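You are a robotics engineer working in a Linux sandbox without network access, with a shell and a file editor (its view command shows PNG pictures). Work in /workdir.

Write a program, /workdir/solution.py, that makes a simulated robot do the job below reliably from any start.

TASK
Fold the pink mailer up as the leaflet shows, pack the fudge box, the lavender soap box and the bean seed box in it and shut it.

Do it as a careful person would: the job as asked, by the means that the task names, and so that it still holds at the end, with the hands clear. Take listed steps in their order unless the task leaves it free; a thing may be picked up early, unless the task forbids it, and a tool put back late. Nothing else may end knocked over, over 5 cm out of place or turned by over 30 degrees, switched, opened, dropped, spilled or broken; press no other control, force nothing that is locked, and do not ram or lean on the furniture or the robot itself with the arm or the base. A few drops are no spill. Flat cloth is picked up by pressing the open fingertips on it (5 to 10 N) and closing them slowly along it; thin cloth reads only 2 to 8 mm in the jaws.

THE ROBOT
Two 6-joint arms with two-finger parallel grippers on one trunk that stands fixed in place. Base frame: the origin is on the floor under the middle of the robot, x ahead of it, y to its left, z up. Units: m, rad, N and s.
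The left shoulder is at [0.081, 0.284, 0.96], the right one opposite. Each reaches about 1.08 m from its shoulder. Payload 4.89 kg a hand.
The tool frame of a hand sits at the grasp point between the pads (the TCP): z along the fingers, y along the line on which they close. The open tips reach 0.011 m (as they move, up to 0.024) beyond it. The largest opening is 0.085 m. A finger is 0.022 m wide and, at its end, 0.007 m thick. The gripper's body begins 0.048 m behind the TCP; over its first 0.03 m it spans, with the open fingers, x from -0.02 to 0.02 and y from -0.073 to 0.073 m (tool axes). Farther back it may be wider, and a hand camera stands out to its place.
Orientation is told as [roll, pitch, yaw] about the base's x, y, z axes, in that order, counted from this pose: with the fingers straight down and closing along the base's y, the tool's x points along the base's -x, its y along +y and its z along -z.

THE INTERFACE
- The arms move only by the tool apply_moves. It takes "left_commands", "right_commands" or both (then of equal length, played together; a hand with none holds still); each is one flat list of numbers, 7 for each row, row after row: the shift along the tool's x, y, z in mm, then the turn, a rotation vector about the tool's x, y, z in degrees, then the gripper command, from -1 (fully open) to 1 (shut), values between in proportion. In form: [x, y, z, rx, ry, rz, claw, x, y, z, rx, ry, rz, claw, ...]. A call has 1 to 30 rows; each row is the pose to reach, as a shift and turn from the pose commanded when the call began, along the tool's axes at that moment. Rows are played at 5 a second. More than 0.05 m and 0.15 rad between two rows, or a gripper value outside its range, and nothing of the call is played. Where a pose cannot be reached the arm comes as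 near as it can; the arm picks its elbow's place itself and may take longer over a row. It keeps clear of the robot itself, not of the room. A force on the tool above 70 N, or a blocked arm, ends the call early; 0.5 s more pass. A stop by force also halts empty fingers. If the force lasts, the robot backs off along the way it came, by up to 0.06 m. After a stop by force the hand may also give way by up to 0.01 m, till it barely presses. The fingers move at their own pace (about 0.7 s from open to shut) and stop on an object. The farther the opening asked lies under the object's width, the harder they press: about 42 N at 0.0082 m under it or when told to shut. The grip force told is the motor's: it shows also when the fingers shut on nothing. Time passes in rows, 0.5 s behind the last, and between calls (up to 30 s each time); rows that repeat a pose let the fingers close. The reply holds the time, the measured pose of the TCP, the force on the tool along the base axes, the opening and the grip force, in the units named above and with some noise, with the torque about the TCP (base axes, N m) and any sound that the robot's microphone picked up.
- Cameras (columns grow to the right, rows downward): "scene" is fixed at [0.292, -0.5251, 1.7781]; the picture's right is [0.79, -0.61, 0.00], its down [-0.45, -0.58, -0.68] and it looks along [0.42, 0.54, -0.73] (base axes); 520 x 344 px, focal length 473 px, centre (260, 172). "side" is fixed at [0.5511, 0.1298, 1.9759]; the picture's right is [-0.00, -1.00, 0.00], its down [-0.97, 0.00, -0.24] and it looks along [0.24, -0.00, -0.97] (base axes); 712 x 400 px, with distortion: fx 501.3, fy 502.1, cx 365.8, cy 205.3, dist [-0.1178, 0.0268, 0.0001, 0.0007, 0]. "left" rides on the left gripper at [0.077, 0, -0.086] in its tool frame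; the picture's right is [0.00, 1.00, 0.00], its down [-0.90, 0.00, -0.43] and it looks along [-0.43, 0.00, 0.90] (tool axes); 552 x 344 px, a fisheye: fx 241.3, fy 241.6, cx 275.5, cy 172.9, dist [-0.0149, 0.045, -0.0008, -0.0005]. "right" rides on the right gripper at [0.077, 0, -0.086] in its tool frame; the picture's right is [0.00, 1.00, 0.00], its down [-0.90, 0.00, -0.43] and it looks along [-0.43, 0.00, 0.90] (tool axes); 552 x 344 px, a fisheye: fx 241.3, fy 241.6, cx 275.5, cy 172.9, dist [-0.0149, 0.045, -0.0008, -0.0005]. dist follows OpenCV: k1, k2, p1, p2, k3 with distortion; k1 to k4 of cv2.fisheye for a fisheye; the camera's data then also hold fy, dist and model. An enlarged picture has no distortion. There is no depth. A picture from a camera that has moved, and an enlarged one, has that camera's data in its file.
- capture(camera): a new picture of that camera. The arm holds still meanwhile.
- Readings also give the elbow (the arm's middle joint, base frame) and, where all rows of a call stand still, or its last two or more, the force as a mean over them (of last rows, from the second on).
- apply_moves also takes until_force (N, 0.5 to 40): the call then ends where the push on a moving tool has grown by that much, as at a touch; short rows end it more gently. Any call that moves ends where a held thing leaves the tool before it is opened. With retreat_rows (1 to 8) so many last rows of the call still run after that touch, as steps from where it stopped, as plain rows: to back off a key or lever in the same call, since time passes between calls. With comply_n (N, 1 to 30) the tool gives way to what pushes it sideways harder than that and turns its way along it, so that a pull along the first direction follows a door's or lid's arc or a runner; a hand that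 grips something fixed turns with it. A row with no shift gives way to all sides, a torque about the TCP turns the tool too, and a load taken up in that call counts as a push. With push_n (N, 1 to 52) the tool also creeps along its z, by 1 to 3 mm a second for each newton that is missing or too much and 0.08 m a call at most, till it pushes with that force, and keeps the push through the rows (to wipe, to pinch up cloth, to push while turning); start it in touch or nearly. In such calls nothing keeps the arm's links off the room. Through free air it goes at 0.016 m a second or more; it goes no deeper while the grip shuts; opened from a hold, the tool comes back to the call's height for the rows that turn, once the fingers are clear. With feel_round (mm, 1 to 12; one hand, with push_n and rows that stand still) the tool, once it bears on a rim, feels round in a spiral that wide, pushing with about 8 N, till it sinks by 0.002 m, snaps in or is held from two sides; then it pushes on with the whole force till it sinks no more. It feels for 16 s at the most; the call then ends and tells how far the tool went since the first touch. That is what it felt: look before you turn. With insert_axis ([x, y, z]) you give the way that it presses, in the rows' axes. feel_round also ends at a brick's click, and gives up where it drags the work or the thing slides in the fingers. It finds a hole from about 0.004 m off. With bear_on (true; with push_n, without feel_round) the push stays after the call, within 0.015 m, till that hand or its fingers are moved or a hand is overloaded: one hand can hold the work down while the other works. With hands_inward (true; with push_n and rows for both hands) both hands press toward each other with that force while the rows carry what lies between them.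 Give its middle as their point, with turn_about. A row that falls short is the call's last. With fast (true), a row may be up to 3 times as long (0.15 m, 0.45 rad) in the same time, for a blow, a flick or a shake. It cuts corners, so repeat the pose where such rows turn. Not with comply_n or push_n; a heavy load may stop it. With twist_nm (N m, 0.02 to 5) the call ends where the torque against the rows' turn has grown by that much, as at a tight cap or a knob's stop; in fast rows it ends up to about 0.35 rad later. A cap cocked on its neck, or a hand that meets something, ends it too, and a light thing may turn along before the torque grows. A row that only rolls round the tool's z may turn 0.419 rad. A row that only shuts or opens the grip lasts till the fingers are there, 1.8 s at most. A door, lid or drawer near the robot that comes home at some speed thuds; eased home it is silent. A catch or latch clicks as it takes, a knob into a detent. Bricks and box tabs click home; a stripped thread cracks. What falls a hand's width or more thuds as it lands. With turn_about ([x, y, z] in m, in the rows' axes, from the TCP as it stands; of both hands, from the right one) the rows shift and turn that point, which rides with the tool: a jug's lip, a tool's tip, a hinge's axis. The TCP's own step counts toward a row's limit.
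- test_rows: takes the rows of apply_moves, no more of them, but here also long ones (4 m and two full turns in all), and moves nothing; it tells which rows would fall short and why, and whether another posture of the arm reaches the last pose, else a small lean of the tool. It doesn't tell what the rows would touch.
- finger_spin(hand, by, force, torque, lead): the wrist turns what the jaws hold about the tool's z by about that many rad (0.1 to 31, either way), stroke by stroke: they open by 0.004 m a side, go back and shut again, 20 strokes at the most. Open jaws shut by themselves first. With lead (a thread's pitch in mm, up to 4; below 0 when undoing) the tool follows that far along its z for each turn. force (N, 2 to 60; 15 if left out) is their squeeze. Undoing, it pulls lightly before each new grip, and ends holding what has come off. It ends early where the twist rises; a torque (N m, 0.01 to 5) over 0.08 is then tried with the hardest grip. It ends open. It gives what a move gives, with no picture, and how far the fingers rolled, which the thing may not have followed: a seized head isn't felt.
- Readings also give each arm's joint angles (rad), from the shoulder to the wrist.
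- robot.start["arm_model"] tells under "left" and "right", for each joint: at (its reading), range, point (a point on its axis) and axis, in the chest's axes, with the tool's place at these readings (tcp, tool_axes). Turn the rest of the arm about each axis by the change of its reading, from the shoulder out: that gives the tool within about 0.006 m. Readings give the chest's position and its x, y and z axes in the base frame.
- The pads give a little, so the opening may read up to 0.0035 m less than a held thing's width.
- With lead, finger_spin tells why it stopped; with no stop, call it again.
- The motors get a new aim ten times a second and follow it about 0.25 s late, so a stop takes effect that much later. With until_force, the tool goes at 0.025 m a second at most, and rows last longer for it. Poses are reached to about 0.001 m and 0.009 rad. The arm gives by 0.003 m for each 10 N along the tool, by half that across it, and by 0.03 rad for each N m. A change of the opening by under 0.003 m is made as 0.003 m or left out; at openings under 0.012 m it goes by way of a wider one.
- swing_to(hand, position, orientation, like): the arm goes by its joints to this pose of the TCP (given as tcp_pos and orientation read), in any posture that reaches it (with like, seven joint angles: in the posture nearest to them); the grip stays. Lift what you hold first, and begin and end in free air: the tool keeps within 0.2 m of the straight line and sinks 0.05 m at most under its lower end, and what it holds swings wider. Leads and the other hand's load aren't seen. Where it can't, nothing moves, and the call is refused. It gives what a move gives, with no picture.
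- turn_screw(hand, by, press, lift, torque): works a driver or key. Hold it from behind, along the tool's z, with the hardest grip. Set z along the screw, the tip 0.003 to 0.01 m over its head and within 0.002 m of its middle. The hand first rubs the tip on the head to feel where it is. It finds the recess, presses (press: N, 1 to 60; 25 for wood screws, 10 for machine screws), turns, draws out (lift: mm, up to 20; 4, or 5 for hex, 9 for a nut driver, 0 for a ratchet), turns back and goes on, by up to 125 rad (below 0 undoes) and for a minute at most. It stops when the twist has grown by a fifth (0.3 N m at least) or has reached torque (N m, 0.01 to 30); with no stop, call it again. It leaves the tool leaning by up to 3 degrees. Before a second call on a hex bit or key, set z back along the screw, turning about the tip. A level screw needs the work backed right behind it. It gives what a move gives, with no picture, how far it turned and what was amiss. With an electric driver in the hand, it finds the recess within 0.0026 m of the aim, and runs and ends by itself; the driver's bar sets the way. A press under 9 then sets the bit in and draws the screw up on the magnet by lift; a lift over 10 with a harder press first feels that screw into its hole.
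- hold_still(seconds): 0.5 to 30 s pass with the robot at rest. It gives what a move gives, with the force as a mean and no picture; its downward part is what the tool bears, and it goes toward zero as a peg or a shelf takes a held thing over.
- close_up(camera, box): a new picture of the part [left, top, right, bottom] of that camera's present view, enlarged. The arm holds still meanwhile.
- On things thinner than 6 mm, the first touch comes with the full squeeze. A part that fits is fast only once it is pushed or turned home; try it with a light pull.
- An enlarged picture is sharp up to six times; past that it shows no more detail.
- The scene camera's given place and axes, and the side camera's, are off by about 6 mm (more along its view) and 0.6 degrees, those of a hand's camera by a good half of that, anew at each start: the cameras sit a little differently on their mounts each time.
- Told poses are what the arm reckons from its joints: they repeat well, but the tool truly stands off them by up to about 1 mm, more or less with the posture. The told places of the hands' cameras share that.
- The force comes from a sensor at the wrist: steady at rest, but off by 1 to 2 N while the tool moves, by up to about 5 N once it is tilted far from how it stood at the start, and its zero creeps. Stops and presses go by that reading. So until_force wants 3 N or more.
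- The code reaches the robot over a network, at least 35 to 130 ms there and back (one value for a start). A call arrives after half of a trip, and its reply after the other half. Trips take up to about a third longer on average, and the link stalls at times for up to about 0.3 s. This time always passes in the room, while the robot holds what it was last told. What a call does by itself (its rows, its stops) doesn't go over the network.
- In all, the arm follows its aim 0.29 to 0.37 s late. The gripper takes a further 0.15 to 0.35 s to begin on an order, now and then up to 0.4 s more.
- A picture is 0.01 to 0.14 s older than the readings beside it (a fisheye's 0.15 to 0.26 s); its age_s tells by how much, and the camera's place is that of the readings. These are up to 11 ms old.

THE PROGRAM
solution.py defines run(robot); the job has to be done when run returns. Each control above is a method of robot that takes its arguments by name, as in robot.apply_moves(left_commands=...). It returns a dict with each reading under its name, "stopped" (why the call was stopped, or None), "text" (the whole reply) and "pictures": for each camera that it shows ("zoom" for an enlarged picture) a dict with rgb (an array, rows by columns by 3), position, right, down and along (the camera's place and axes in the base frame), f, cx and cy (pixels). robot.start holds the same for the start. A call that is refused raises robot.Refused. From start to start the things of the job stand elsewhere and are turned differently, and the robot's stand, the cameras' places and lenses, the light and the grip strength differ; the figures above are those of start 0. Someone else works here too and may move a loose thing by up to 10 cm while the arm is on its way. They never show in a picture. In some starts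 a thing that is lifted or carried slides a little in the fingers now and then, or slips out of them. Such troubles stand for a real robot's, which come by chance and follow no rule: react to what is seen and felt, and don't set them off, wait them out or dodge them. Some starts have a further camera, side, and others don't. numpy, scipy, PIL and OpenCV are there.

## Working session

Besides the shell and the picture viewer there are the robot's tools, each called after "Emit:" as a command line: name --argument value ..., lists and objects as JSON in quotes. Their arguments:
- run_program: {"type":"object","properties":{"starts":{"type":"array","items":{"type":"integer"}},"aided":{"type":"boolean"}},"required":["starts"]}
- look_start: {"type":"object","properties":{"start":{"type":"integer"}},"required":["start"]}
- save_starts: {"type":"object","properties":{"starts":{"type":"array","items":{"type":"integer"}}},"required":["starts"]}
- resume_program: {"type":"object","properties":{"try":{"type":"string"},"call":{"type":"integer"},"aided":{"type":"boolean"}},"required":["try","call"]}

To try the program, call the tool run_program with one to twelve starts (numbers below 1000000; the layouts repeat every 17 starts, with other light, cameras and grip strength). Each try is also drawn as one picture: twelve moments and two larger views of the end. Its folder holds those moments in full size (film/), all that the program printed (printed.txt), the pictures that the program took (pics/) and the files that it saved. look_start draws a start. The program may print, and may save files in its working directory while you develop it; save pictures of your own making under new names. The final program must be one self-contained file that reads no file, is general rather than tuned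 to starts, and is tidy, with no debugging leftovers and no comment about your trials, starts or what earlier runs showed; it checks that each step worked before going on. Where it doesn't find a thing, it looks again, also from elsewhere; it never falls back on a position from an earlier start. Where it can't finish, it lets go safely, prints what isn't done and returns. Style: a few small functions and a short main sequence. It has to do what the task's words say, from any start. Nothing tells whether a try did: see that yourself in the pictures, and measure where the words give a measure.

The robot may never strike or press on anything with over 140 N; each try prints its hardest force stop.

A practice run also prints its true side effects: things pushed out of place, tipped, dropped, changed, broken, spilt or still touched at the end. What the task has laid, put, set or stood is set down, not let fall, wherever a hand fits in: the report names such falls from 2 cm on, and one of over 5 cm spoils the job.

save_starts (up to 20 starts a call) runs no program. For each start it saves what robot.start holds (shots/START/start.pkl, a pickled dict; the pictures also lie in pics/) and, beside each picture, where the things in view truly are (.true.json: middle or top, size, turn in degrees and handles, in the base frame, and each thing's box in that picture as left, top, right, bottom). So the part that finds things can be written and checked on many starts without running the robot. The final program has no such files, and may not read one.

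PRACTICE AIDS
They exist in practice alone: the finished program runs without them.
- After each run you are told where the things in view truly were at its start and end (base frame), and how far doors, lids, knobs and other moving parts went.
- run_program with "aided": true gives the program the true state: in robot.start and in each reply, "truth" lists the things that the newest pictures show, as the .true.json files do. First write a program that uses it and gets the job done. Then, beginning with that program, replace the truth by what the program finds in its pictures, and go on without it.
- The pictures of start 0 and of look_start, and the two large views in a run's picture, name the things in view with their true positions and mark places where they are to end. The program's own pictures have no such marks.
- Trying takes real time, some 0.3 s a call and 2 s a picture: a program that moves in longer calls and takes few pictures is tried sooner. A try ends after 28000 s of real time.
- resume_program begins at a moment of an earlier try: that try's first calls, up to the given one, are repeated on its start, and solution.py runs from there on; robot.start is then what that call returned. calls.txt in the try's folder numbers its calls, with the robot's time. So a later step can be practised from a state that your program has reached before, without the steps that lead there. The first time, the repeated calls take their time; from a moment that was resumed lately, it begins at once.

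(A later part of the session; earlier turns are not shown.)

Emit:
resume_program --try "055_start212" --call 110 --aided true

```text
start 212: the program ran to its end; ended at 257 s after 22 calls; force stops 0; side effects: gift mailer is still touched; gift mailer front is still touched; picture: runs/057_start212/film.png
truly, at the start (base frame, m): pink mailer middle [0.778, -0.01, 0.741], turned 137.0 degrees; fudge box middle [0.734, 0.336, 0.749], turned 85.0 degrees; pink mailer inside top [0.775, -0.013, 0.743], turned 137.0 degrees; lavender soap box middle [0.728, -0.367, 0.749], turned 162.0 degrees; bean seed box middle [0.975, -0.235, 0.749], turned -51.0 degrees; pink mailer tuck flap middle [0.608, -0.193, 0.741], turned to -0.0 degrees (shut 90.0, open 0.0); pink mailer left lid wing middle [0.743, -0.209, 0.741], turned to 0.0 degrees (shut 90.0, open 0.0); pink mailer right inner wall middle [0.632, 0.126, 0.741], turned to 0.0 degrees (shut 90.0, open 0.0); pink mailer right wall top middle [0.657, 0.102, 0.741], turned to 0.0 degrees (shut 90.0, open 0.0); pink mailer lid middle [0.663, -0.134, 0.741], turned to -0.0 degrees (shut 90.0, open 0.0); pink mailer right outer wall middle [0.683, 0.079, 0.741], turned to -0.0 degrees (shut 90.0, open 0.0); pink mailer right front ear middle [0.749, 0.133, 0.741], turned to -0.0 degrees (shut 90.0, open 0.0); pink mailer right back ear middle [0.634, 0.009, 0.741], turned to 0.0 degrees (shut 90.0, open 0.0); pink mailer left back ear middle [0.808, -0.152, 0.741], turned to 0.0 degrees (shut 90.0, open 0.0); pink mailer back wall middle [0.72, -0.073, 0.741], turned to -0.0 degrees (shut 90.0, open 0.0); pink mailer right lid wing middle [0.582, -0.059, 0.741], turned to 0.0 degrees (shut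 90.0, open 0.0)
truly, at the end (base frame, m): pink mailer middle [0.649, 0.015, 0.741], turned -89.0 degrees; fudge box middle [0.73, 0.381, 0.749], turned 85.0 degrees; pink mailer inside top [0.653, 0.015, 0.743], turned -89.0 degrees; lavender soap box middle [0.728, -0.367, 0.749], turned 162.0 degrees; bean seed box middle [0.909, -0.321, 0.749], turned -50.0 degrees; pink mailer back wall middle [0.705, 0.015, 0.773], turned to 85.4 degrees (shut 90.0, open 0.0); pink mailer front wall middle [0.62, 0.014, 0.76], turned to 143.1 degrees (shut 90.0, open 0.0); pink mailer right front ear middle [0.616, -0.103, 0.765], turned to -17.4 degrees (shut 90.0, open 0.0); pink mailer right outer wall middle [0.65, -0.115, 0.741], turned to 0.0 degrees (shut 90.0, open 0.0); pink mailer lid middle [0.712, 0.016, 0.857], turned to -0.2 degrees (shut 90.0, open 0.0); pink mailer right back ear middle [0.711, -0.103, 0.771], turned to -11.2 degrees (shut 90.0, open 0.0); pink mailer right wall top middle [0.651, -0.15, 0.742], turned to 0.0 degrees (shut 90.0, open 0.0); pink mailer right lid wing middle [0.713, -0.095, 0.857], turned to 0.0 degrees (shut 90.0, open 0.0); pink mailer left back ear middle [0.708, 0.134, 0.771], turned to -11.2 degrees (shut 90.0, open 0.0); pink mailer left front ear middle [0.613, 0.132, 0.765], turned to -17.4 degrees (shut 90.0, open 0.0); pink mailer left outer wall middle [0.647, 0.145, 0.741], turned to 0.0 degrees (shut 90.0, open 0.0)
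truly, parts that move: pink mailer tuck flap turns from 90 (shut) to 0 (open) degrees: -0 at the start, -0 to -0 on the way, -0 at the end; pink mailer left lid wing turns from 90 (shut) to 0 (open) degrees: 0 at the start, 0 to 0.5 on the way, 0.5 at the end; pink mailer right inner wall turns from 90 (shut) to 0 (open) degrees: 0 at the start, 0 to 0 on the way, -0 at the end; pink mailer right wall top turns from 90 (shut) to 0 (open) degrees: 0 at the start, 0 to 0 on the way, 0 at the end; pink mailer lid turns from 90 (shut) to 0 (open) degrees: -0 at the start, -0.2 to -0 on the way, -0.2 at the end; pink mailer right outer wall turns from 90 (shut) to 0 (open) degrees: -0 at the start, -0 to -0 on the way, 0 at the end; pink mailer right front ear turns from 90 (shut) to 0 (open) degrees: -0 at the start, -17.9 to -0 on the way, -17.4 at the end; pink mailer right back ear turns from 90 (shut) to 0 (open) degrees: 0 at the start, -11.2 to 0 on the way, -11.2 at the end
```

```bash
cd /workdir; cat runs/057_start212/log.txt | cut -c1-260; dev/mont 057 2 1.5
```

```text
#111  t=222 | r [  30.5 -128.3  -21.9] F[ 0.8  0.  -1.9] | box[-0.1  0.3  0.3] LBE=-11 RBE=-11 BW=86
#112 hold_down:688 t=225 | l [-0.4 27.3 11.3] F[-0.9 -0.5  1.6] op85.3 | box[-0.1  0.3  0.3] LBE=-11 RBE=-11 BW=86
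#113 hold_down:689 t=226 | l [-0.2 28.1  3.7] F[-5.4 -7.4 30.4] op85.5 | box[-0.1  0.3  0.3] LBE=-11 RBE=-11 BW=86
#114  t=233 | l [ 0.1 28.6  3.7] F[-4.1 -5.7 30. ] op85.5 | r [ 25.  -33.1  50. ] F[ 0.8 -2.1  0.7] | box[-0.1  1.3  0.3] LBE=-11 RBE=-11 FW=120 BW=85
#115  t=234 | l [ 0.3 28.8  3.9] F[-4.  -5.5 30.1] op85.5 | r [ 24.9 -26.2  46.1] F[-1.  -2.7 -0.6] | box[-0.1  1.3  0.3] LBE=-11 RBE=-11 FW=127 BW=85
#116  t=235 | l [ 0.4 28.8  3.9] F[-4.  -5.6 30. ] op85.5 | r [ 25.2 -22.   43.1] F[ 0.  -3.1 -1.2] | box[-0.1  1.3  0.3] LBE=-11 RBE=-11 FW=132 BW=85
TQ 135 [-350.   90.   90.] [120. 190.  90.]
#117  t=236 | l [ 0.4 28.8  3.9] F[-3.9 -4.9 29.1] op85.5 | r [ 25.1 -19.2  41.5] F[ 1.7 -3.4 -0.1] | box[-0.1  1.3  0.3] LBE=-11 RBE=-11 FW=135 BW=85
TQ 138 [-330.  100.   70.] [ 20. 150.  80.]
#118  t=237 | l [ 0.4 28.9  3.9] F[-3.5 -5.3 29.9] op85.5 | r [ 25.1 -17.9  40.2] F[-1.2 -4.   1.4] | box[-0.1  1.3  0.3] LBE=-11 RBE=-11 LFE=-3 FW=136 RFE=-3 BW=85
TQ 141 [-310.  140.  100.] [120. 140.  70.]
#119  t=238 | l [ 0.4 28.9  3.9] F[-3.7 -4.9 29.5] op85.5 | r [ 25.5 -16.4  38.6] F[ 2.  -5.1  1.8] | box[-0.1  1.3  0.3] LBE=-11 RBE=-11 LFE=-7 FW=138 RFE=-7 BW=85
TQ 144 [-320.   90.   90.] [ 60. 140.  80.]
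#120  t=238 | l [ 0.4 29.   3.9] F[-3.7 -4.7 29.2] op85.5 | r [ 25.1 -15.2  37.4] F[ 2.1 -6.   2.1] | box[-0.1  1.3  0.3] LBE=-11 RBE=-11 LFE=-10 FW=140 RFE=-10 BW=85
TQ 147 [-290.   90.   60.] [ 70. 180.  80.]
#121  t=239 | l [ 0.4 29.   3.9] F[-3.7 -4.6 29.1] op85.5 | r [ 25.2 -14.1  36.1] F[ 2.  -6.   4.5] | box[-0.1  1.3  0.3] LBE=-11 RBE=-11 LFE=-14 FW=142 RFE=-14 BW=85
TQ 150 [-290.  100.   70.] [ 40. 160.  90.]
#122  t=240 | l [ 0.5 29.1  3.9] F[-3.4 -3.9 29.2] op85.5 | r [ 25.2 -13.4  35.2] F[ 2.1 -7.6  6. ] | box[-0.1  1.3  0.3] LBE=-11 RBE=-11 LFE=-17 FW=143 RFE=-17 BW=85
TQ 152 [-350.  130.   80.] [ 20. 170.  70.]
#123 pic left {"pink mailer": [-15.0, 648.0, 1.0], "fudge box": [-381.0, 730.0, 85.0], "lavender soap box": [367.0, 728.0, 162.0], "bean seed box": [321.0, 909.0, -50.0]}
#124 pic right {"pink mailer": [-15.0, 648.0, 1.0], "fudge box": [-381.0, 730.0, 85.0], "lavender soap box": [367.0, 728.0, 162.0], "bean seed box": [321.0, 909.0, -50.0]}
#125  t=243 | l [ 0.5 29.2  3.9] F[-3.6 -4.5 30. ] op85.5 | r [ 24.8 -34.9  51.5] F[ 0.4 -0.8 -1.1] | box[-0.1  1.3  0.3] LBE=-11 RBE=-11 LFE=-5 FW=117 RFE=-5 BW=85
TRY 25
#126  t=245 | l [ 0.6 29.3  3.9] F[-3.1 -3.3 28.7] op85.5 | r [ 24.7 -13.3  34.7] F[-0.3 -9.3  5.2] | box[-0.1  1.3  0.3] LBE=-11 RBE=-11 LFE=-17 FW=143 RFE=-17 BW=85
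#127  t=247 | l [ 0.7 29.3  3.8] F[-3.1 -3.8 29.1] op85.5 | r [ 24.9 -34.7  50.9] F[ 1.5 -0.7 -1. ] | box[-0.1  1.3  0.3] LBE=-11 RBE=-11 LFE=-5 FW=118 RFE=-5 BW=85
TRY 25
#128  t=249 | l [ 0.7 29.4  3.8] F[-3.  -3.  29.1] op85.5 | r [ 24.7 -13.   34.7] F[ 2.2 -9.   5.6] | box[-0.1  1.3  0.3] LBE=-11 RBE=-11 LFE=-17 FW=143 RFE=-17 BW=85
#129  t=251 | l [ 0.8 29.4  3.8] F[-2.9 -3.1 29.1] op85.5 | r [ 44.7 -35.1  50.7] F[ 1.1 -0.4 -2. ] | box[-0.1  1.3  0.3] LBE=-11 RBE=-11 LFE=-6 FW=118 RFE=-6 BW=85
TRY 45
#130  t=253 | l [ 0.8 29.5  3.8] F[-2.4 -2.8 29.3] op85.5 | r [ 44.9 -13.5  34.6] F[ 0.  -9.7  5.5] | box[-0.1  1.3  0.3] LBE=-11 RBE=-11 LFE=-17 FW=143 RFE=-17 BW=85
#131  t=255 | l [ 0.8 29.6  3.8] F[-2.9 -2.5 29. ] op85.5 | r [ 45.  -35.1  51.1] F[ 0.3 -0.2 -1.9] | box[-0.1  2.3  0.3] LBE=-11 RBE=-11 LFE=-6 FW=117 RFE=-6 BW=85
TRY 45
#132  t=257 | l [ 0.8 29.6  3.8] F[-2.4 -2.4 28.8] op85.5 | r [ 44.5 -13.3  34.5] F[ 0.4 -9.5  4.8] | box[-0.1  2.3  0.3] LBE=-11 RBE=-11 LFE=-17 FW=143 RFE=-17 BW=85
(516, 1656, 3)
```

View /workdir/my/m.png

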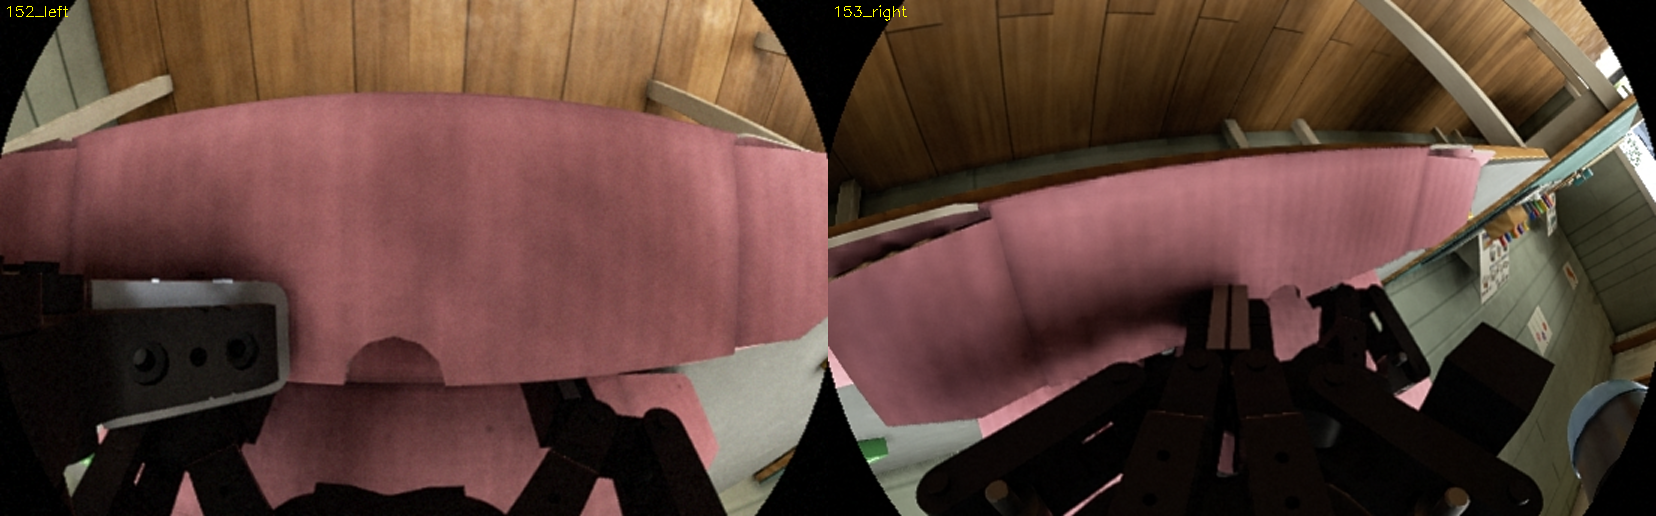

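```bash
cd /workdir; dev/res 055_start218 245 "for off in ([55, 40, 12], [-70, -45, -20], [0, -22, 0], [0, 26, 0]):
    rig.box = rig.box + off; measure(rig, TRAY)
pack(rig, ITEMS[0], -34)
hold_down(rig, 1, 30, -8, 50)
let_go(rig)"
```

```text
(no output)
```

Emit:
resume_program --try "055_start218" --call 245 --aided true

```text
start 218: the program ran to its end; ended at 612 s after 66 calls; force stops 0; side effects: none; picture: runs/058_start218/film.png
truly, at the start (base frame, m): pink mailer middle [0.746, -0.151, 0.741], turned -86.0 degrees; fudge box middle [0.852, 0.16, 0.749], turned -26.0 degrees; pink mailer inside top [0.75, -0.151, 0.743], turned -86.0 degrees; lavender soap box middle [0.858, -0.377, 0.749], turned -63.0 degrees; bean seed box middle [0.782, -0.487, 0.749], turned 134.0 degrees; pink mailer left inner wall middle [0.731, 0.048, 0.741], turned to 0.0 degrees (shut 90.0, open 0.0); pink mailer left wall top middle [0.733, 0.013, 0.741], turned to 0.0 degrees (shut 90.0, open 0.0); pink mailer left front ear middle [0.653, -0.039, 0.741], turned to -0.0 degrees (shut 90.0, open 0.0); pink mailer left outer wall middle [0.736, -0.021, 0.741], turned to -0.0 degrees (shut 90.0, open 0.0); pink mailer right front ear middle [0.671, -0.276, 0.741], turned to -0.0 degrees (shut 90.0, open 0.0); pink mailer left back ear middle [0.821, -0.026, 0.741], turned to 0.0 degrees (shut 90.0, open 0.0); pink mailer right inner wall middle [0.761, -0.349, 0.741], turned to 0.0 degrees (shut 90.0, open 0.0); pink mailer right wall top middle [0.759, -0.315, 0.741], turned to 0.0 degrees (shut 90.0, open 0.0); pink mailer right outer wall middle [0.756, -0.281, 0.741], turned to -0.0 degrees (shut 90.0, open 0.0); pink mailer front wall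 middle [0.661, -0.158, 0.741], turned to 0.0 degrees (shut 90.0, open 0.0); pink mailer left lid wing middle [0.907, -0.028, 0.741], turned to 0.0 degrees (shut 90.0, open 0.0)
truly, at the end (base frame, m): pink mailer middle [0.705, 0.015, 0.741], turned -89.0 degrees; fudge box middle [0.704, 0.049, 0.752], turned 0.0 degrees; pink mailer inside top [0.709, 0.015, 0.743], turned -89.0 degrees; lavender soap box middle [0.931, -0.401, 0.749], turned -64.0 degrees; bean seed box middle [0.782, -0.487, 0.749], turned 134.0 degrees; pink mailer tuck flap middle [0.785, 0.015, 0.922], turned to 61.5 degrees (shut 90.0, open 0.0); pink mailer right lid wing middle [0.761, -0.067, 0.862], turned to 101.2 degrees (shut 90.0, open 0.0); pink mailer lid middle [0.781, 0.015, 0.852], turned to -23.5 degrees (shut 90.0, open 0.0); pink mailer left lid wing middle [0.76, 0.098, 0.862], turned to 101.3 degrees (shut 90.0, open 0.0); pink mailer right wall top middle [0.706, -0.081, 0.805], turned to 81.5 degrees (shut 90.0, open 0.0); pink mailer left wall top middle [0.704, 0.11, 0.805], turned to 82.4 degrees (shut 90.0, open 0.0); pink mailer front wall middle [0.65, 0.014, 0.773], turned to 89.6 degrees (shut 90.0, open 0.0); pink mailer right inner wall middle [0.706, -0.077, 0.775], turned to 97.8 degrees (shut 90.0, open 0.0); pink mailer back wall middle [0.759, 0.015, 0.773], turned to 89.2 degrees (shut 90.0, open 0.0); pink mailer right outer wall middle [0.706, -0.084, 0.773], turned to 89.6 degrees (shut 90.0, open 0.0); pink mailer right front ear middle [0.675, -0.081, 0.772], turned to 89.5 degrees (shut 90.0, open 0.0)
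truly, parts that move: pink mailer left inner wall turns from 90 (shut) to 0 (open) degrees: 0 at the start, 0 to 108.4 on the way, 96.9 at the end; pink mailer left wall top turns from 90 (shut) to 0 (open) degrees: 0 at the start, 0 to 99.5 on the way, 82.4 at the end; pink mailer left front ear turns from 90 (shut) to 0 (open) degrees: -0 at the start, -19.9 to 153.4 on the way, 89.5 at the end; pink mailer left outer wall turns from 90 (shut) to 0 (open) degrees: -0 at the start, -0.1 to 90.4 on the way, 89.6 at the end; pink mailer right front ear turns from 90 (shut) to 0 (open) degrees: -0 at the start, -19.9 to 154.3 on the way, 89.5 at the end; pink mailer left back ear turns from 90 (shut) to 0 (open) degrees: 0 at the start, -24.8 to 155.6 on the way, 89.5 at the end; pink mailer right inner wall turns from 90 (shut) to 0 (open) degrees: 0 at the start, 0 to 108.6 on the way, 97.8 at the end; pink mailer right wall top turns from 90 (shut) to 0 (open) degrees: 0 at the start, 0 to 98.4 on the way, 81.5 at the end
```

```bash
cd /workdir; grep -E "SEE|let_go|hold_down|PRINT" runs/058_start218/log.txt | sed -E 's/ [A-Z]{1,3}=-?[0-9]+//g' | cut -c1-200
```

```text
   SEE find_mailer:432<measure pink mailer [ 28.  707.1   0.7] agree 0.40 err [43.   3.1 -0.3]
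   SEE sightings:409<find_mailer pink mailer [-14.6 704.3   0.4] agree 1.00 err [ 0.4  0.3 -0.6]
   SEE find_mailer:432<measure pink mailer [-14.9 706.5   0.3] agree 0.94 err [ 0.1  2.5 -0.7]
   SEE find_mailer:432<measure pink mailer [-51.1 693.3 -12.3] agree 0.07 err [-36.1 -10.7 -13.3]
   SEE sightings:409<find_mailer pink mailer [-14.3 704.1   0.5] agree 1.00 err [ 0.7  0.1 -0.5]
   SEE find_mailer:432<measure pink mailer [-15.  706.5   0.5] agree 0.95 err [-0.   2.5 -0.5]
   SEE find_mailer:432<measure pink mailer [-14.8 706.2   0.4] agree 0.95 err [ 0.2  2.2 -0.6]
   SEE find_mailer:432<measure pink mailer [-15.2 706.5   0.4] agree 0.93 err [-0.2  2.5 -0.6]
   SEE find_item:453<make_room fudge box [-280.1  890.   -26.6] agree 1.00 err [-0.1  0.  -0.6]
   SEE find_mailer:432<measure pink mailer [-15.  706.5   0.3] agree 0.95 err [ 0.   2.5 -0.7]
#304 hold_down:688 t=602 | r [29.1 -6.9 11.5] F[-0.2  0.3 -0.2] op49.9 | box[-0.  -2.5  0.7]
#305 hold_down:689 t=604 | r [28.7 -6.8  3.9] F[ 1.2 -4.8 26.6] op50.7 | box[-0.  -2.5  0.7]
#306 let_go:1096 t=605 | r [28.4 -5.8  6.7] F[-0.3  0.1 -0.9] op48.9 STOP row 3 (right hand): LEFT | box[-0.  -1.5 -0.3]
#307 let_go:1096 t=606 | l [-230.   -30.1  169.8] F[-0.7 -0.1 -0.7] | r [28.7 -7.5  7.7] F[ 0.   0.5 -1.2] op48.9 | box[-0.  -1.5 -0.3]
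#308 let_go:1099 t=607 | r [29.  -6.9  8.5] F[-0.4  0.1 -1.1] op56.7 | box[-0.  -1.5  0.7]
#309 let_go:1099 t=609 | l [-230.   -30.1  169.6] F[-0.6 -0.6 -0.9] op8.1 | box[-0.  -1.5  0.7]
#310 rise:202<let_go t=611 | r [ 28.6  -7.1 259.9] F[-0.3  0.2 -1.7] op56.7 | box[-0.  -1.5  0.7]
#311 rise:202<let_go t=612 | l [-229.7  -30.2  259.9] F[-0.3 -0.2 -0.7] op8.1 | box[-0.  -1.5  0.7]
```

```bash
cd /workdir; rm -rf dev_v4; cp -r dev dev_v4; dev/all; wc -l solution.py; awk 'length>120' solution.py; grep -nE "truth|open\(|log\(|development" solution.py; python3 -m pyflakes solution.py 2>&1 | head; python3 -c "import solution"
```

```text
1113 solution.py
python3.13: No module named pyflakes
```

Emit:
run_program --starts '[306,308,310,313,317,314,315,309,318,320,321,307]'

```text
start 306: the program ran to its end; ended at 786 s after 378 calls; force stops 0; side effects: none; picture: runs/059_start306/film.png
truly, at the start (base frame, m): pink mailer middle [0.796, 0.148, 0.741], turned -77.0 degrees; fudge box middle [0.816, 0.474, 0.749], turned -41.0 degrees; pink mailer inside top [0.8, 0.149, 0.743], turned -77.0 degrees; lavender soap box middle [0.84, -0.193, 0.749], turned -71.0 degrees; bean seed box middle [0.925, -0.216, 0.749], turned 3.0 degrees; pink mailer left inner wall middle [0.75, 0.341, 0.741], turned to 0.0 degrees (shut 90.0, open 0.0); pink mailer left wall top middle [0.758, 0.308, 0.741], turned to 0.0 degrees (shut 90.0, open 0.0); pink mailer left outer wall middle [0.766, 0.274, 0.741], turned to -0.0 degrees (shut 90.0, open 0.0); pink mailer left front ear middle [0.687, 0.244, 0.741], turned to -0.0 degrees (shut 90.0, open 0.0); pink mailer left back ear middle [0.85, 0.283, 0.741], turned to 0.0 degrees (shut 90.0, open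 0.0); pink mailer right front ear middle [0.741, 0.013, 0.741], turned to -0.0 degrees (shut 90.0, open 0.0); pink mailer right inner wall middle [0.841, -0.046, 0.741], turned to 0.0 degrees (shut 90.0, open 0.0); pink mailer right wall top middle [0.834, -0.013, 0.741], turned to 0.0 degrees (shut 90.0, open 0.0); pink mailer front wall middle [0.713, 0.128, 0.741], turned to 0.0 degrees (shut 90.0, open 0.0); pink mailer right outer wall middle [0.826, 0.021, 0.741], turned to -0.0 degrees (shut 90.0, open 0.0); pink mailer left lid wing middle [0.936, 0.294, 0.741], turned to 0.0 degrees (shut 90.0, open 0.0)
truly, at the end (base frame, m): pink mailer middle [0.705, 0.013, 0.741], turned -89.0 degrees; fudge box middle [0.704, 0.068, 0.752], turned 2.0 degrees; pink mailer inside top [0.709, 0.013, 0.743], turned -89.0 degrees; lavender soap box middle [0.706, -0.039, 0.752], turned 0.0 degrees; bean seed box middle [0.706, 0.014, 0.752], turned 1.0 degrees; pink mailer right wall top middle [0.707, -0.082, 0.805], turned to 81.6 degrees (shut 90.0, open 0.0); pink mailer left wall top middle [0.704, 0.108, 0.805], turned to 81.1 degrees (shut 90.0, open 0.0); pink mailer right outer wall middle [0.708, -0.086, 0.773], turned to 89.6 degrees (shut 90.0, open 0.0); pink mailer right front ear middle [0.677, -0.083, 0.772], turned to 89.5 degrees (shut 90.0, open 0.0); pink mailer left outer wall middle [0.703, 0.111, 0.773], turned to 89.6 degrees (shut 90.0, open 0.0); pink mailer left front ear middle [0.673, 0.107, 0.772], turned to 89.5 degrees (shut 90.0, open 0.0); pink mailer right inner wall middle [0.707, -0.079, 0.775], turned to 97.7 degrees (shut 90.0, open 0.0); pink mailer left inner wall middle [0.704, 0.104, 0.775], turned to 98.1 degrees (shut 90.0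, open 0.0); pink mailer right lid wing middle [0.708, -0.07, 0.78], turned to 101.1 degrees (shut 90.0, open 0.0); pink mailer left lid wing middle [0.705, 0.095, 0.78], turned to 101.2 degrees (shut 90.0, open 0.0); pink mailer right back ear middle [0.737, -0.082, 0.771], turned to 89.5 degrees (shut 90.0, open 0.0)
truly, parts that move: pink mailer left inner wall turns from 90 (shut) to 0 (open) degrees: 0 at the start, 0 to 108.6 on the way, 98.1 at the end; pink mailer left wall top turns from 90 (shut) to 0 (open) degrees: 0 at the start, 0 to 99.5 on the way, 81.1 at the end; pink mailer left outer wall turns from 90 (shut) to 0 (open) degrees: -0 at the start, -0.1 to 90.4 on the way, 89.6 at the end; pink mailer left front ear turns from 90 (shut) to 0 (open) degrees: -0 at the start, -17.5 to 152.7 on the way, 89.5 at the end; pink mailer left back ear turns from 90 (shut) to 0 (open) degrees: 0 at the start, -25.4 to 155 on the way, 89.5 at the end; pink mailer right front ear turns from 90 (shut) to 0 (open) degrees: -0 at the start, -17.5 to 153.8 on the way, 89.5 at the end; pink mailer right inner wall turns from 90 (shut) to 0 (open) degrees: 0 at the start, 0 to 108.6 on the way, 97.7 at the end; pink mailer right wall top turns from 90 (shut) to 0 (open) degrees: 0 at the start, 0 to 98.5 on the way, 81.6 at the end

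start 308: the program ran to its end; ended at 732 s after 344 calls; force stops 0; side effects: none; picture: runs/059_start308/film.png
truly, at the start (base frame, m): pink mailer middle [0.802, 0.104, 0.741], turned 43.0 degrees; fudge box middle [0.764, 0.496, 0.749], turned 164.0 degrees; pink mailer inside top [0.799, 0.107, 0.743], turned 43.0 degrees; lavender soap box middle [0.893, -0.162, 0.749], turned 142.0 degrees; bean seed box middle [0.885, -0.088, 0.749], turned 5.0 degrees; pink mailer left inner wall middle [0.655, -0.031, 0.741], turned to 0.0 degrees (shut 90.0, open 0.0); pink mailer left wall top middle [0.681, -0.008, 0.741], turned to 0.0 degrees (shut 90.0, open 0.0); pink mailer tuck flap middle [0.633, 0.288, 0.741], turned to -0.0 degrees (shut 90.0, open 0.0); pink mailer right lid wing middle [0.769, 0.303, 0.741], turned to 0.0 degrees (shut 90.0, open 0.0); pink mailer lid middle [0.687, 0.229, 0.741], turned to -0.0 degrees (shut 90.0, open 0.0); pink mailer left outer wall middle [0.706, 0.016, 0.741], turned to -0.0 degrees (shut 90.0, open 0.0); pink mailer left front ear middle [0.772, -0.038, 0.741], turned to -0.0 degrees (shut 90.0, open 0.0); pink mailer left back ear middle [0.658, 0.085, 0.741], turned to 0.0 degrees (shut 90.0, open 0.0); pink mailer back wall middle [0.744, 0.167, 0.741], turned to -0.0 degrees (shut 90.0, open 0.0); pink mailer right back ear middle [0.833, 0.246, 0.741], turned to 0.0 degrees (shut 90.0, open 0.0); pink mailer left lid wing middle [0.606, 0.154, 0.741], turned to 0.0 degrees (shut 90.0, open 0.0)
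truly, at the end (base frame, m): pink mailer middle [0.656, 0.01, 0.741], turned -88.0 degrees; fudge box middle [0.653, 0.064, 0.752], turned -177.0 degrees; pink mailer inside top [0.66, 0.01, 0.743], turned -88.0 degrees; lavender soap box middle [0.659, -0.043, 0.752], turned -179.0 degrees; bean seed box middle [0.657, 0.011, 0.752], turned 2.0 degrees; pink mailer right wall top middle [0.659, -0.085, 0.805], turned to 81.9 degrees (shut 90.0, open 0.0); pink mailer left wall top middle [0.652, 0.105, 0.805], turned to 81.4 degrees (shut 90.0, open 0.0); pink mailer right outer wall middle [0.659, -0.088, 0.773], turned to 89.6 degrees (shut 90.0, open 0.0); pink mailer left outer wall middle [0.652, 0.108, 0.773], turned to 89.6 degrees (shut 90.0, open 0.0); pink mailer right front ear middle [0.628, -0.086, 0.772], turned to 89.5 degrees (shut 90.0, open 0.0); pink mailer left front ear middle [0.622, 0.104, 0.772], turned to 89.5 degrees (shut 90.0, open 0.0); pink mailer right inner wall middle [0.659, -0.081, 0.774], turned to 97.4 degrees (shut 90.0, open 0.0); pink mailer left inner wall middle [0.652, 0.101, 0.775], turned to 97.9 degrees (shut 90.0, open 0.0); pink mailer right lid wing middle [0.66, -0.072, 0.779], turned to 101.2 degrees (shut 90.0, open 0.0); pink mailer left lid wing middle [0.654, 0.092, 0.78], turned to 101.2 degrees (shut 90.0, open 0.0); pink mailer right back ear middle [0.688, -0.084, 0.771], turned to 89.5 degrees (shut 90.0, open 0.0)
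truly, parts that move: pink mailer left inner wall turns from 90 (shut) to 0 (open) degrees: 0 at the start, 0 to 109.3 on the way, 97.9 at the end; pink mailer left wall top turns from 90 (shut) to 0 (open) degrees: 0 at the start, 0 to 99.5 on the way, 81.4 at the end; pink mailer tuck flap turns from 90 (shut) to 0 (open) degrees: -0 at the start, -0 to 115.2 on the way, 88.3 at the end; pink mailer right lid wing turns from 90 (shut) to 0 (open) degrees: 0 at the start, -1.1 to 172 on the way, 101.2 at the end; pink mailer lid turns from 90 (shut) to 0 (open) degrees: -0 at the start, -44.9 to 91.3 on the way, 91.3 at the end; pink mailer left outer wall turns from 90 (shut) to 0 (open) degrees: -0 at the start, -31 to 90.4 on the way, 89.6 at the end; pink mailer left front ear turns from 90 (shut) to 0 (open) degrees: -0 at the start, -30.8 to 152.2 on the way, 89.5 at the end; pink mailer left back ear turns from 90 (shut) to 0 (open) degrees: 0 at the start, -22.8 to 156 on the way, 89.5 at the end

start 310: the program ran to its end; ended at 652 s after 312 calls; force stops 0; side effects: none; picture: runs/059_start310/film.png
truly, at the start (base frame, m): pink mailer middle [0.726, 0.084, 0.741], turned -127.0 degrees; fudge box middle [0.909, 0.363, 0.749], turned -40.0 degrees; pink mailer inside top [0.729, 0.081, 0.743], turned -127.0 degrees; lavender soap box middle [0.793, -0.363, 0.749], turned 120.0 degrees; bean seed box middle [0.803, -0.252, 0.749], turned 175.0 degrees; pink mailer left front ear middle [0.731, 0.229, 0.741], turned to -0.0 degrees (shut 90.0, open 0.0); pink mailer front wall middle [0.658, 0.135, 0.741], turned to 0.0 degrees (shut 90.0, open 0.0); pink mailer right inner wall middle [0.606, -0.075, 0.741], turned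 to 0.0 degrees (shut 90.0, open 0.0); pink mailer left outer wall middle [0.805, 0.187, 0.741], turned to -0.0 degrees (shut 90.0, open 0.0); pink mailer left wall top middle [0.826, 0.215, 0.741], turned to 0.0 degrees (shut 90.0, open 0.0); pink mailer right wall top middle [0.627, -0.048, 0.741], turned to 0.0 degrees (shut 90.0, open 0.0); pink mailer left inner wall middle [0.846, 0.243, 0.741], turned to 0.0 degrees (shut 90.0, open 0.0); pink mailer right outer wall middle [0.648, -0.02, 0.741], turned to -0.0 degrees (shut 90.0, open 0.0); pink mailer right front ear middle [0.588, 0.04, 0.741], turned to -0.0 degrees (shut 90.0, open 0.0); pink mailer right back ear middle [0.722, -0.062, 0.741], turned to 0.0 degrees (shut 90.0, open 0.0); pink mailer left back ear middle [0.865, 0.128, 0.741], turned to 0.0 degrees (shut 90.0, open 0.0)
truly, at the end (base frame, m): pink mailer middle [0.663, 0.015, 0.741], turned -87.0 degrees; fudge box middle [0.66, 0.07, 0.752], turned 4.0 degrees; pink mailer inside top [0.667, 0.015, 0.743], turned -87.0 degrees; lavender soap box middle [0.666, -0.036, 0.752], turned -179.0 degrees; bean seed box middle [0.663, 0.016, 0.752], turned -178.0 degrees; pink mailer right wall top middle [0.669, -0.08, 0.805], turned to 81.7 degrees (shut 90.0, open 0.0); pink mailer left wall top middle [0.658, 0.11, 0.805], turned to 81.3 degrees (shut 90.0, open 0.0); pink mailer right outer wall middle [0.669, -0.083, 0.773], turned to 89.6 degrees (shut 90.0, open 0.0); pink mailer left outer wall middle [0.657, 0.114, 0.773], turned to 89.6 degrees (shut 90.0, open 0.0); pink mailer right front ear middle [0.638, -0.082, 0.772], turned to 89.5 degrees (shut 90.0, open 0.0); pink mailer left front ear middle [0.627, 0.108, 0.772],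 turned to 89.5 degrees (shut 90.0, open 0.0); pink mailer right inner wall middle [0.668, -0.076, 0.775], turned to 97.5 degrees (shut 90.0, open 0.0); pink mailer left inner wall middle [0.658, 0.106, 0.775], turned to 98.0 degrees (shut 90.0, open 0.0); pink mailer right lid wing middle [0.669, -0.067, 0.78], turned to 101.0 degrees (shut 90.0, open 0.0); pink mailer left lid wing middle [0.659, 0.098, 0.78], turned to 101.0 degrees (shut 90.0, open 0.0); pink mailer right back ear middle [0.698, -0.078, 0.771], turned to 89.5 degrees (shut 90.0, open 0.0)
truly, parts that move: pink mailer left front ear turns from 90 (shut) to 0 (open) degrees: -0 at the start, -19.8 to 149.9 on the way, 89.5 at the end; pink mailer front wall turns from 90 (shut) to 0 (open) degrees: 0 at the start, -1.1 to 143.5 on the way, 89.2 at the end; pink mailer right inner wall turns from 90 (shut) to 0 (open) degrees: 0 at the start, 0 to 109 on the way, 97.5 at the end; pink mailer left outer wall turns from 90 (shut) to 0 (open) degrees: -0 at the start, -0 to 90.4 on the way, 89.6 at the end; pink mailer left wall top turns from 90 (shut) to 0 (open) degrees: 0 at the start, 0 to 99.5 on the way, 81.3 at the end; pink mailer right wall top turns from 90 (shut) to 0 (open) degrees: 0 at the start, 0 to 98 on the way, 81.7 at the end; pink mailer left inner wall turns from 90 (shut) to 0 (open) degrees: 0 at the start, 0 to 108.9 on the way, 98 at the end; pink mailer right outer wall turns from 90 (shut) to 0 (open) degrees: -0 at the start, -0 to 90.4 on the way, 89.6 at the end

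start 313: the program ran to its end; ended at 683 s after 330 calls; force stops 0; side effects: none; picture: runs/059_start313/film.png
truly, at the start (base frame, m): pink mailer middle [0.702, -0.12, 0.741], turned -119.0 degrees; fudge box middle [0.68, 0.258, 0.749], turned -27.0 degrees; pink mailer inside top [0.705, -0.122, 0.743], turned -119.0 degrees; lavender soap box middle [0.751, -0.429, 0.749], turned 153.0 degrees; bean seed box middle [0.866, -0.416, 0.749], turned 71.0 degrees; pink mailer right inner wall middle [0.606, -0.295, 0.741], turned to 0.0 degrees (shut 90.0, open 0.0); pink mailer right wall top middle [0.623, -0.265, 0.741], turned to 0.0 degrees (shut 90.0, open 0.0); pink mailer left front ear middle [0.685, 0.024, 0.741], turned to -0.0 degrees (shut 90.0, open 0.0); pink mailer right outer wall middle [0.64, -0.234, 0.741], turned to -0.0 degrees (shut 90.0, open 0.0); pink mailer right back ear middle [0.719, -0.265, 0.741], turned to 0.0 degrees (shut 90.0, open 0.0); pink mailer front wall middle [0.627, -0.079, 0.741], turned to 0.0 degrees (shut 90.0, open 0.0); pink mailer right lid wing middle [0.798, -0.298, 0.741], turned to 0.0 degrees (shut 90.0, open 0.0); pink mailer right front ear middle [0.571, -0.184, 0.741], turned to -0.0 degrees (shut 90.0, open 0.0); pink mailer left outer wall middle [0.764, -0.006, 0.741], turned to -0.0 degrees (shut 90.0, open 0.0); pink mailer left wall top middle [0.781, 0.024, 0.741], turned to 0.0 degrees (shut 90.0, open 0.0); pink mailer left inner wall middle [0.797, 0.054, 0.741], turned to 0.0 degrees (shut 90.0, open 0.0)
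truly, at the end (base frame, m): pink mailer middle [0.66, 0.015, 0.741], turned -88.0 degrees; fudge box middle [0.658, 0.069, 0.752], turned 3.0 degrees; pink mailer inside top [0.664, 0.015, 0.743], turned -88.0 degrees; lavender soap box middle [0.664, -0.039, 0.752], turned -179.0 degrees; bean seed box middle [0.66, 0.015, 0.752], turned 2.0 degrees; pink mailer left wall top middle [0.656, 0.11, 0.805], turned to 81.7 degrees (shut 90.0, open 0.0); pink mailer right wall top middle [0.663, -0.08, 0.805], turned to 81.4 degrees (shut 90.0, open 0.0); pink mailer left outer wall middle [0.656, 0.113, 0.773], turned to 89.6 degrees (shut 90.0, open 0.0); pink mailer right outer wall middle [0.663, -0.084, 0.773], turned to 89.6 degrees (shut 90.0, open 0.0); pink mailer left front ear middle [0.625, 0.109, 0.772], turned to 89.5 degrees (shut 90.0, open 0.0); pink mailer right front ear middle [0.633, -0.081, 0.772], turned to 89.5 degrees (shut 90.0, open 0.0); pink mailer left inner wall middle [0.656, 0.106, 0.775], turned to 97.6 degrees (shut 90.0, open 0.0); pink mailer right inner wall middle [0.663, -0.076, 0.775], turned to 97.9 degrees (shut 90.0, open 0.0); pink mailer left lid wing middle [0.657, 0.097, 0.78], turned to 101.6 degrees (shut 90.0, open 0.0); pink mailer right lid wing middle [0.664, -0.067, 0.78], turned to 101.6 degrees (shut 90.0, open 0.0); pink mailer left back ear middle [0.685, 0.111, 0.771], turned to 89.5 degrees (shut 90.0, open 0.0)
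truly, parts that move: pink mailer right inner wall turns from 90 (shut) to 0 (open) degrees: 0 at the start, 0 to 109.2 on the way, 97.9 at the end; pink mailer right wall top turns from 90 (shut) to 0 (open) degrees: 0 at the start, 0 to 97.8 on the way, 81.4 at the end; pink mailer left front ear turns from 90 (shut) to 0 (open) degrees: -0 at the start, -20.3 to 151.4 on the way, 89.5 at the end; pink mailer right outer wall turns from 90 (shut) to 0 (open) degrees: -0 at the start, -0 to 90.4 on the way, 89.6 at the end; pink mailer right back ear turns from 90 (shut) to 0 (open) degrees: 0 at the start, -22.4 to 156.8 on the way, 89.5 at the end; pink mailer front wall turns from 90 (shut) to 0 (open) degrees: 0 at the start, -1.1 to 143.7 on the way, 89.4 at the end; pink mailer right lid wing turns from 90 (shut) to 0 (open) degrees: 0 at the start, 0 to 172 on the way, 101.6 at the end; pink mailer right front ear turns from 90 (shut) to 0 (open) degrees: -0 at the start, -20.3 to 151.9 on the way, 89.5 at the end

start 317: the program ran to its end; ended at 696 s after 310 calls; force stops 0; side effects: none; picture: runs/059_start317/film.png
truly, at the start (base frame, m): pink mailer middle [0.739, 0.022, 0.741], turned -108.0 degrees; fudge box middle [0.779, 0.408, 0.749], turned -71.0 degrees; pink mailer inside top [0.743, 0.021, 0.743], turned -108.0 degrees; lavender soap box middle [0.827, -0.311, 0.749], turned -146.0 degrees; bean seed box middle [0.812, -0.197, 0.749], turned 85.0 degrees; pink mailer right inner wall middle [0.676, -0.166, 0.741], turned to 0.0 degrees (shut 90.0, open 0.0); pink mailer right wall top middle [0.687, -0.134, 0.741], turned to 0.0 degrees (shut 90.0, open 0.0); pink mailer right outer wall middle [0.698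, -0.101, 0.741], turned to -0.0 degrees (shut 90.0, open 0.0); pink mailer right front ear middle [0.621, -0.064, 0.741], turned to -0.0 degrees (shut 90.0, open 0.0); pink mailer right back ear middle [0.781, -0.117, 0.741], turned to 0.0 degrees (shut 90.0, open 0.0); pink mailer right lid wing middle [0.865, -0.136, 0.741], turned to 0.0 degrees (shut 90.0, open 0.0); pink mailer left inner wall middle [0.802, 0.211, 0.741], turned to 0.0 degrees (shut 90.0, open 0.0); pink mailer left front ear middle [0.697, 0.162, 0.741], turned to -0.0 degrees (shut 90.0, open 0.0); pink mailer left wall top middle [0.791, 0.179, 0.741], turned to 0.0 degrees (shut 90.0, open 0.0); pink mailer left outer wall middle [0.78, 0.146, 0.741], turned to -0.0 degrees (shut 90.0, open 0.0); pink mailer front wall middle [0.658, 0.049, 0.741], turned to 0.0 degrees (shut 90.0, open 0.0)
truly, at the end (base frame, m): pink mailer middle [0.661, 0.016, 0.741], turned -88.0 degrees; fudge box middle [0.66, 0.071, 0.752], turned 3.0 degrees; pink mailer inside top [0.665, 0.016, 0.743], turned -88.0 degrees; lavender soap box middle [0.662, -0.036, 0.752], turned -179.0 degrees; bean seed box middle [0.658, 0.017, 0.752], turned 2.0 degrees; pink mailer right wall top middle [0.665, -0.08, 0.805], turned to 81.7 degrees (shut 90.0, open 0.0); pink mailer left wall top middle [0.657, 0.111, 0.805], turned to 82.5 degrees (shut 90.0, open 0.0); pink mailer right outer wall middle [0.665, -0.083, 0.773], turned to 89.6 degrees (shut 90.0, open 0.0); pink mailer right front ear middle [0.634, -0.081, 0.772], turned to 89.5 degrees (shut 90.0, open 0.0); pink mailer left outer wall middle [0.657, 0.114, 0.773], turned to 89.6 degrees (shut 90.0, open 0.0); pink mailer left front ear middle [0.627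, 0.11, 0.772], turned to 89.5 degrees (shut 90.0, open 0.0); pink mailer right inner wall middle [0.664, -0.076, 0.775], turned to 97.6 degrees (shut 90.0, open 0.0); pink mailer left inner wall middle [0.657, 0.107, 0.774], turned to 96.8 degrees (shut 90.0, open 0.0); pink mailer right lid wing middle [0.665, -0.067, 0.779], turned to 100.6 degrees (shut 90.0, open 0.0); pink mailer left lid wing middle [0.659, 0.098, 0.779], turned to 101.2 degrees (shut 90.0, open 0.0); pink mailer right back ear middle [0.694, -0.078, 0.771], turned to 89.5 degrees (shut 90.0, open 0.0)
truly, parts that move: pink mailer right inner wall turns from 90 (shut) to 0 (open) degrees: 0 at the start, 0 to 107.9 on the way, 97.6 at the end; pink mailer right wall top turns from 90 (shut) to 0 (open) degrees: 0 at the start, 0 to 98.1 on the way, 81.7 at the end; pink mailer right outer wall turns from 90 (shut) to 0 (open) degrees: -0 at the start, -0 to 90.4 on the way, 89.6 at the end; pink mailer right front ear turns from 90 (shut) to 0 (open) degrees: -0 at the start, -19.8 to 153.6 on the way, 89.5 at the end; pink mailer right back ear turns from 90 (shut) to 0 (open) degrees: 0 at the start, -24.8 to 156 on the way, 89.5 at the end; pink mailer right lid wing turns from 90 (shut) to 0 (open) degrees: 0 at the start, 0 to 170.8 on the way, 100.6 at the end; pink mailer left inner wall turns from 90 (shut) to 0 (open) degrees: 0 at the start, 0 to 107.5 on the way, 96.8 at the end; pink mailer left front ear turns from 90 (shut) to 0 (open) degrees: -0 at the start, -19.8 to 149.9 on the way, 89.5 at the end

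start 314: the program ran to its end; ended at 742 s after 342 calls; force stops 0; side effects: none; picture: runs/059_start314/film.png
truly, at the start (base frame, m): pink mailer middle [0.778, -0.01, 0.741], turned 137.0 degrees; fudge box middle [0.734, 0.336, 0.749], turned 85.0 degrees; pink mailer inside top [0.775, -0.013, 0.743], turned 137.0 degrees; lavender soap box middle [0.728, -0.367, 0.749], turned 162.0 degrees; bean seed box middle [0.975, -0.235, 0.749], turned -51.0 degrees; pink mailer right inner wall middle [0.632, 0.126, 0.741], turned to 0.0 degrees (shut 90.0, open 0.0); pink mailer tuck flap middle [0.608, -0.193, 0.741], turned to -0.0 degrees (shut 90.0, open 0.0); pink mailer right wall top middle [0.657, 0.102, 0.741], turned to 0.0 degrees (shut 90.0, open 0.0); pink mailer right outer wall middle [0.683, 0.079, 0.741], turned to -0.0 degrees (shut 90.0, open 0.0); pink mailer right front ear middle [0.749, 0.133, 0.741], turned to -0.0 degrees (shut 90.0, open 0.0); pink mailer right back ear middle [0.634, 0.009, 0.741], turned to 0.0 degrees (shut 90.0, open 0.0); pink mailer lid middle [0.663, -0.134, 0.741], turned to -0.0 degrees (shut 90.0, open 0.0); pink mailer left lid wing middle [0.743, -0.209, 0.741], turned to 0.0 degrees (shut 90.0, open 0.0); pink mailer right lid wing middle [0.582, -0.059, 0.741], turned to 0.0 degrees (shut 90.0, open 0.0); pink mailer front wall middle [0.836, 0.052, 0.741], turned to 0.0 degrees (shut 90.0, open 0.0); pink mailer back wall middle [0.72, -0.073, 0.741], turned to -0.0 degrees (shut 90.0, open 0.0)
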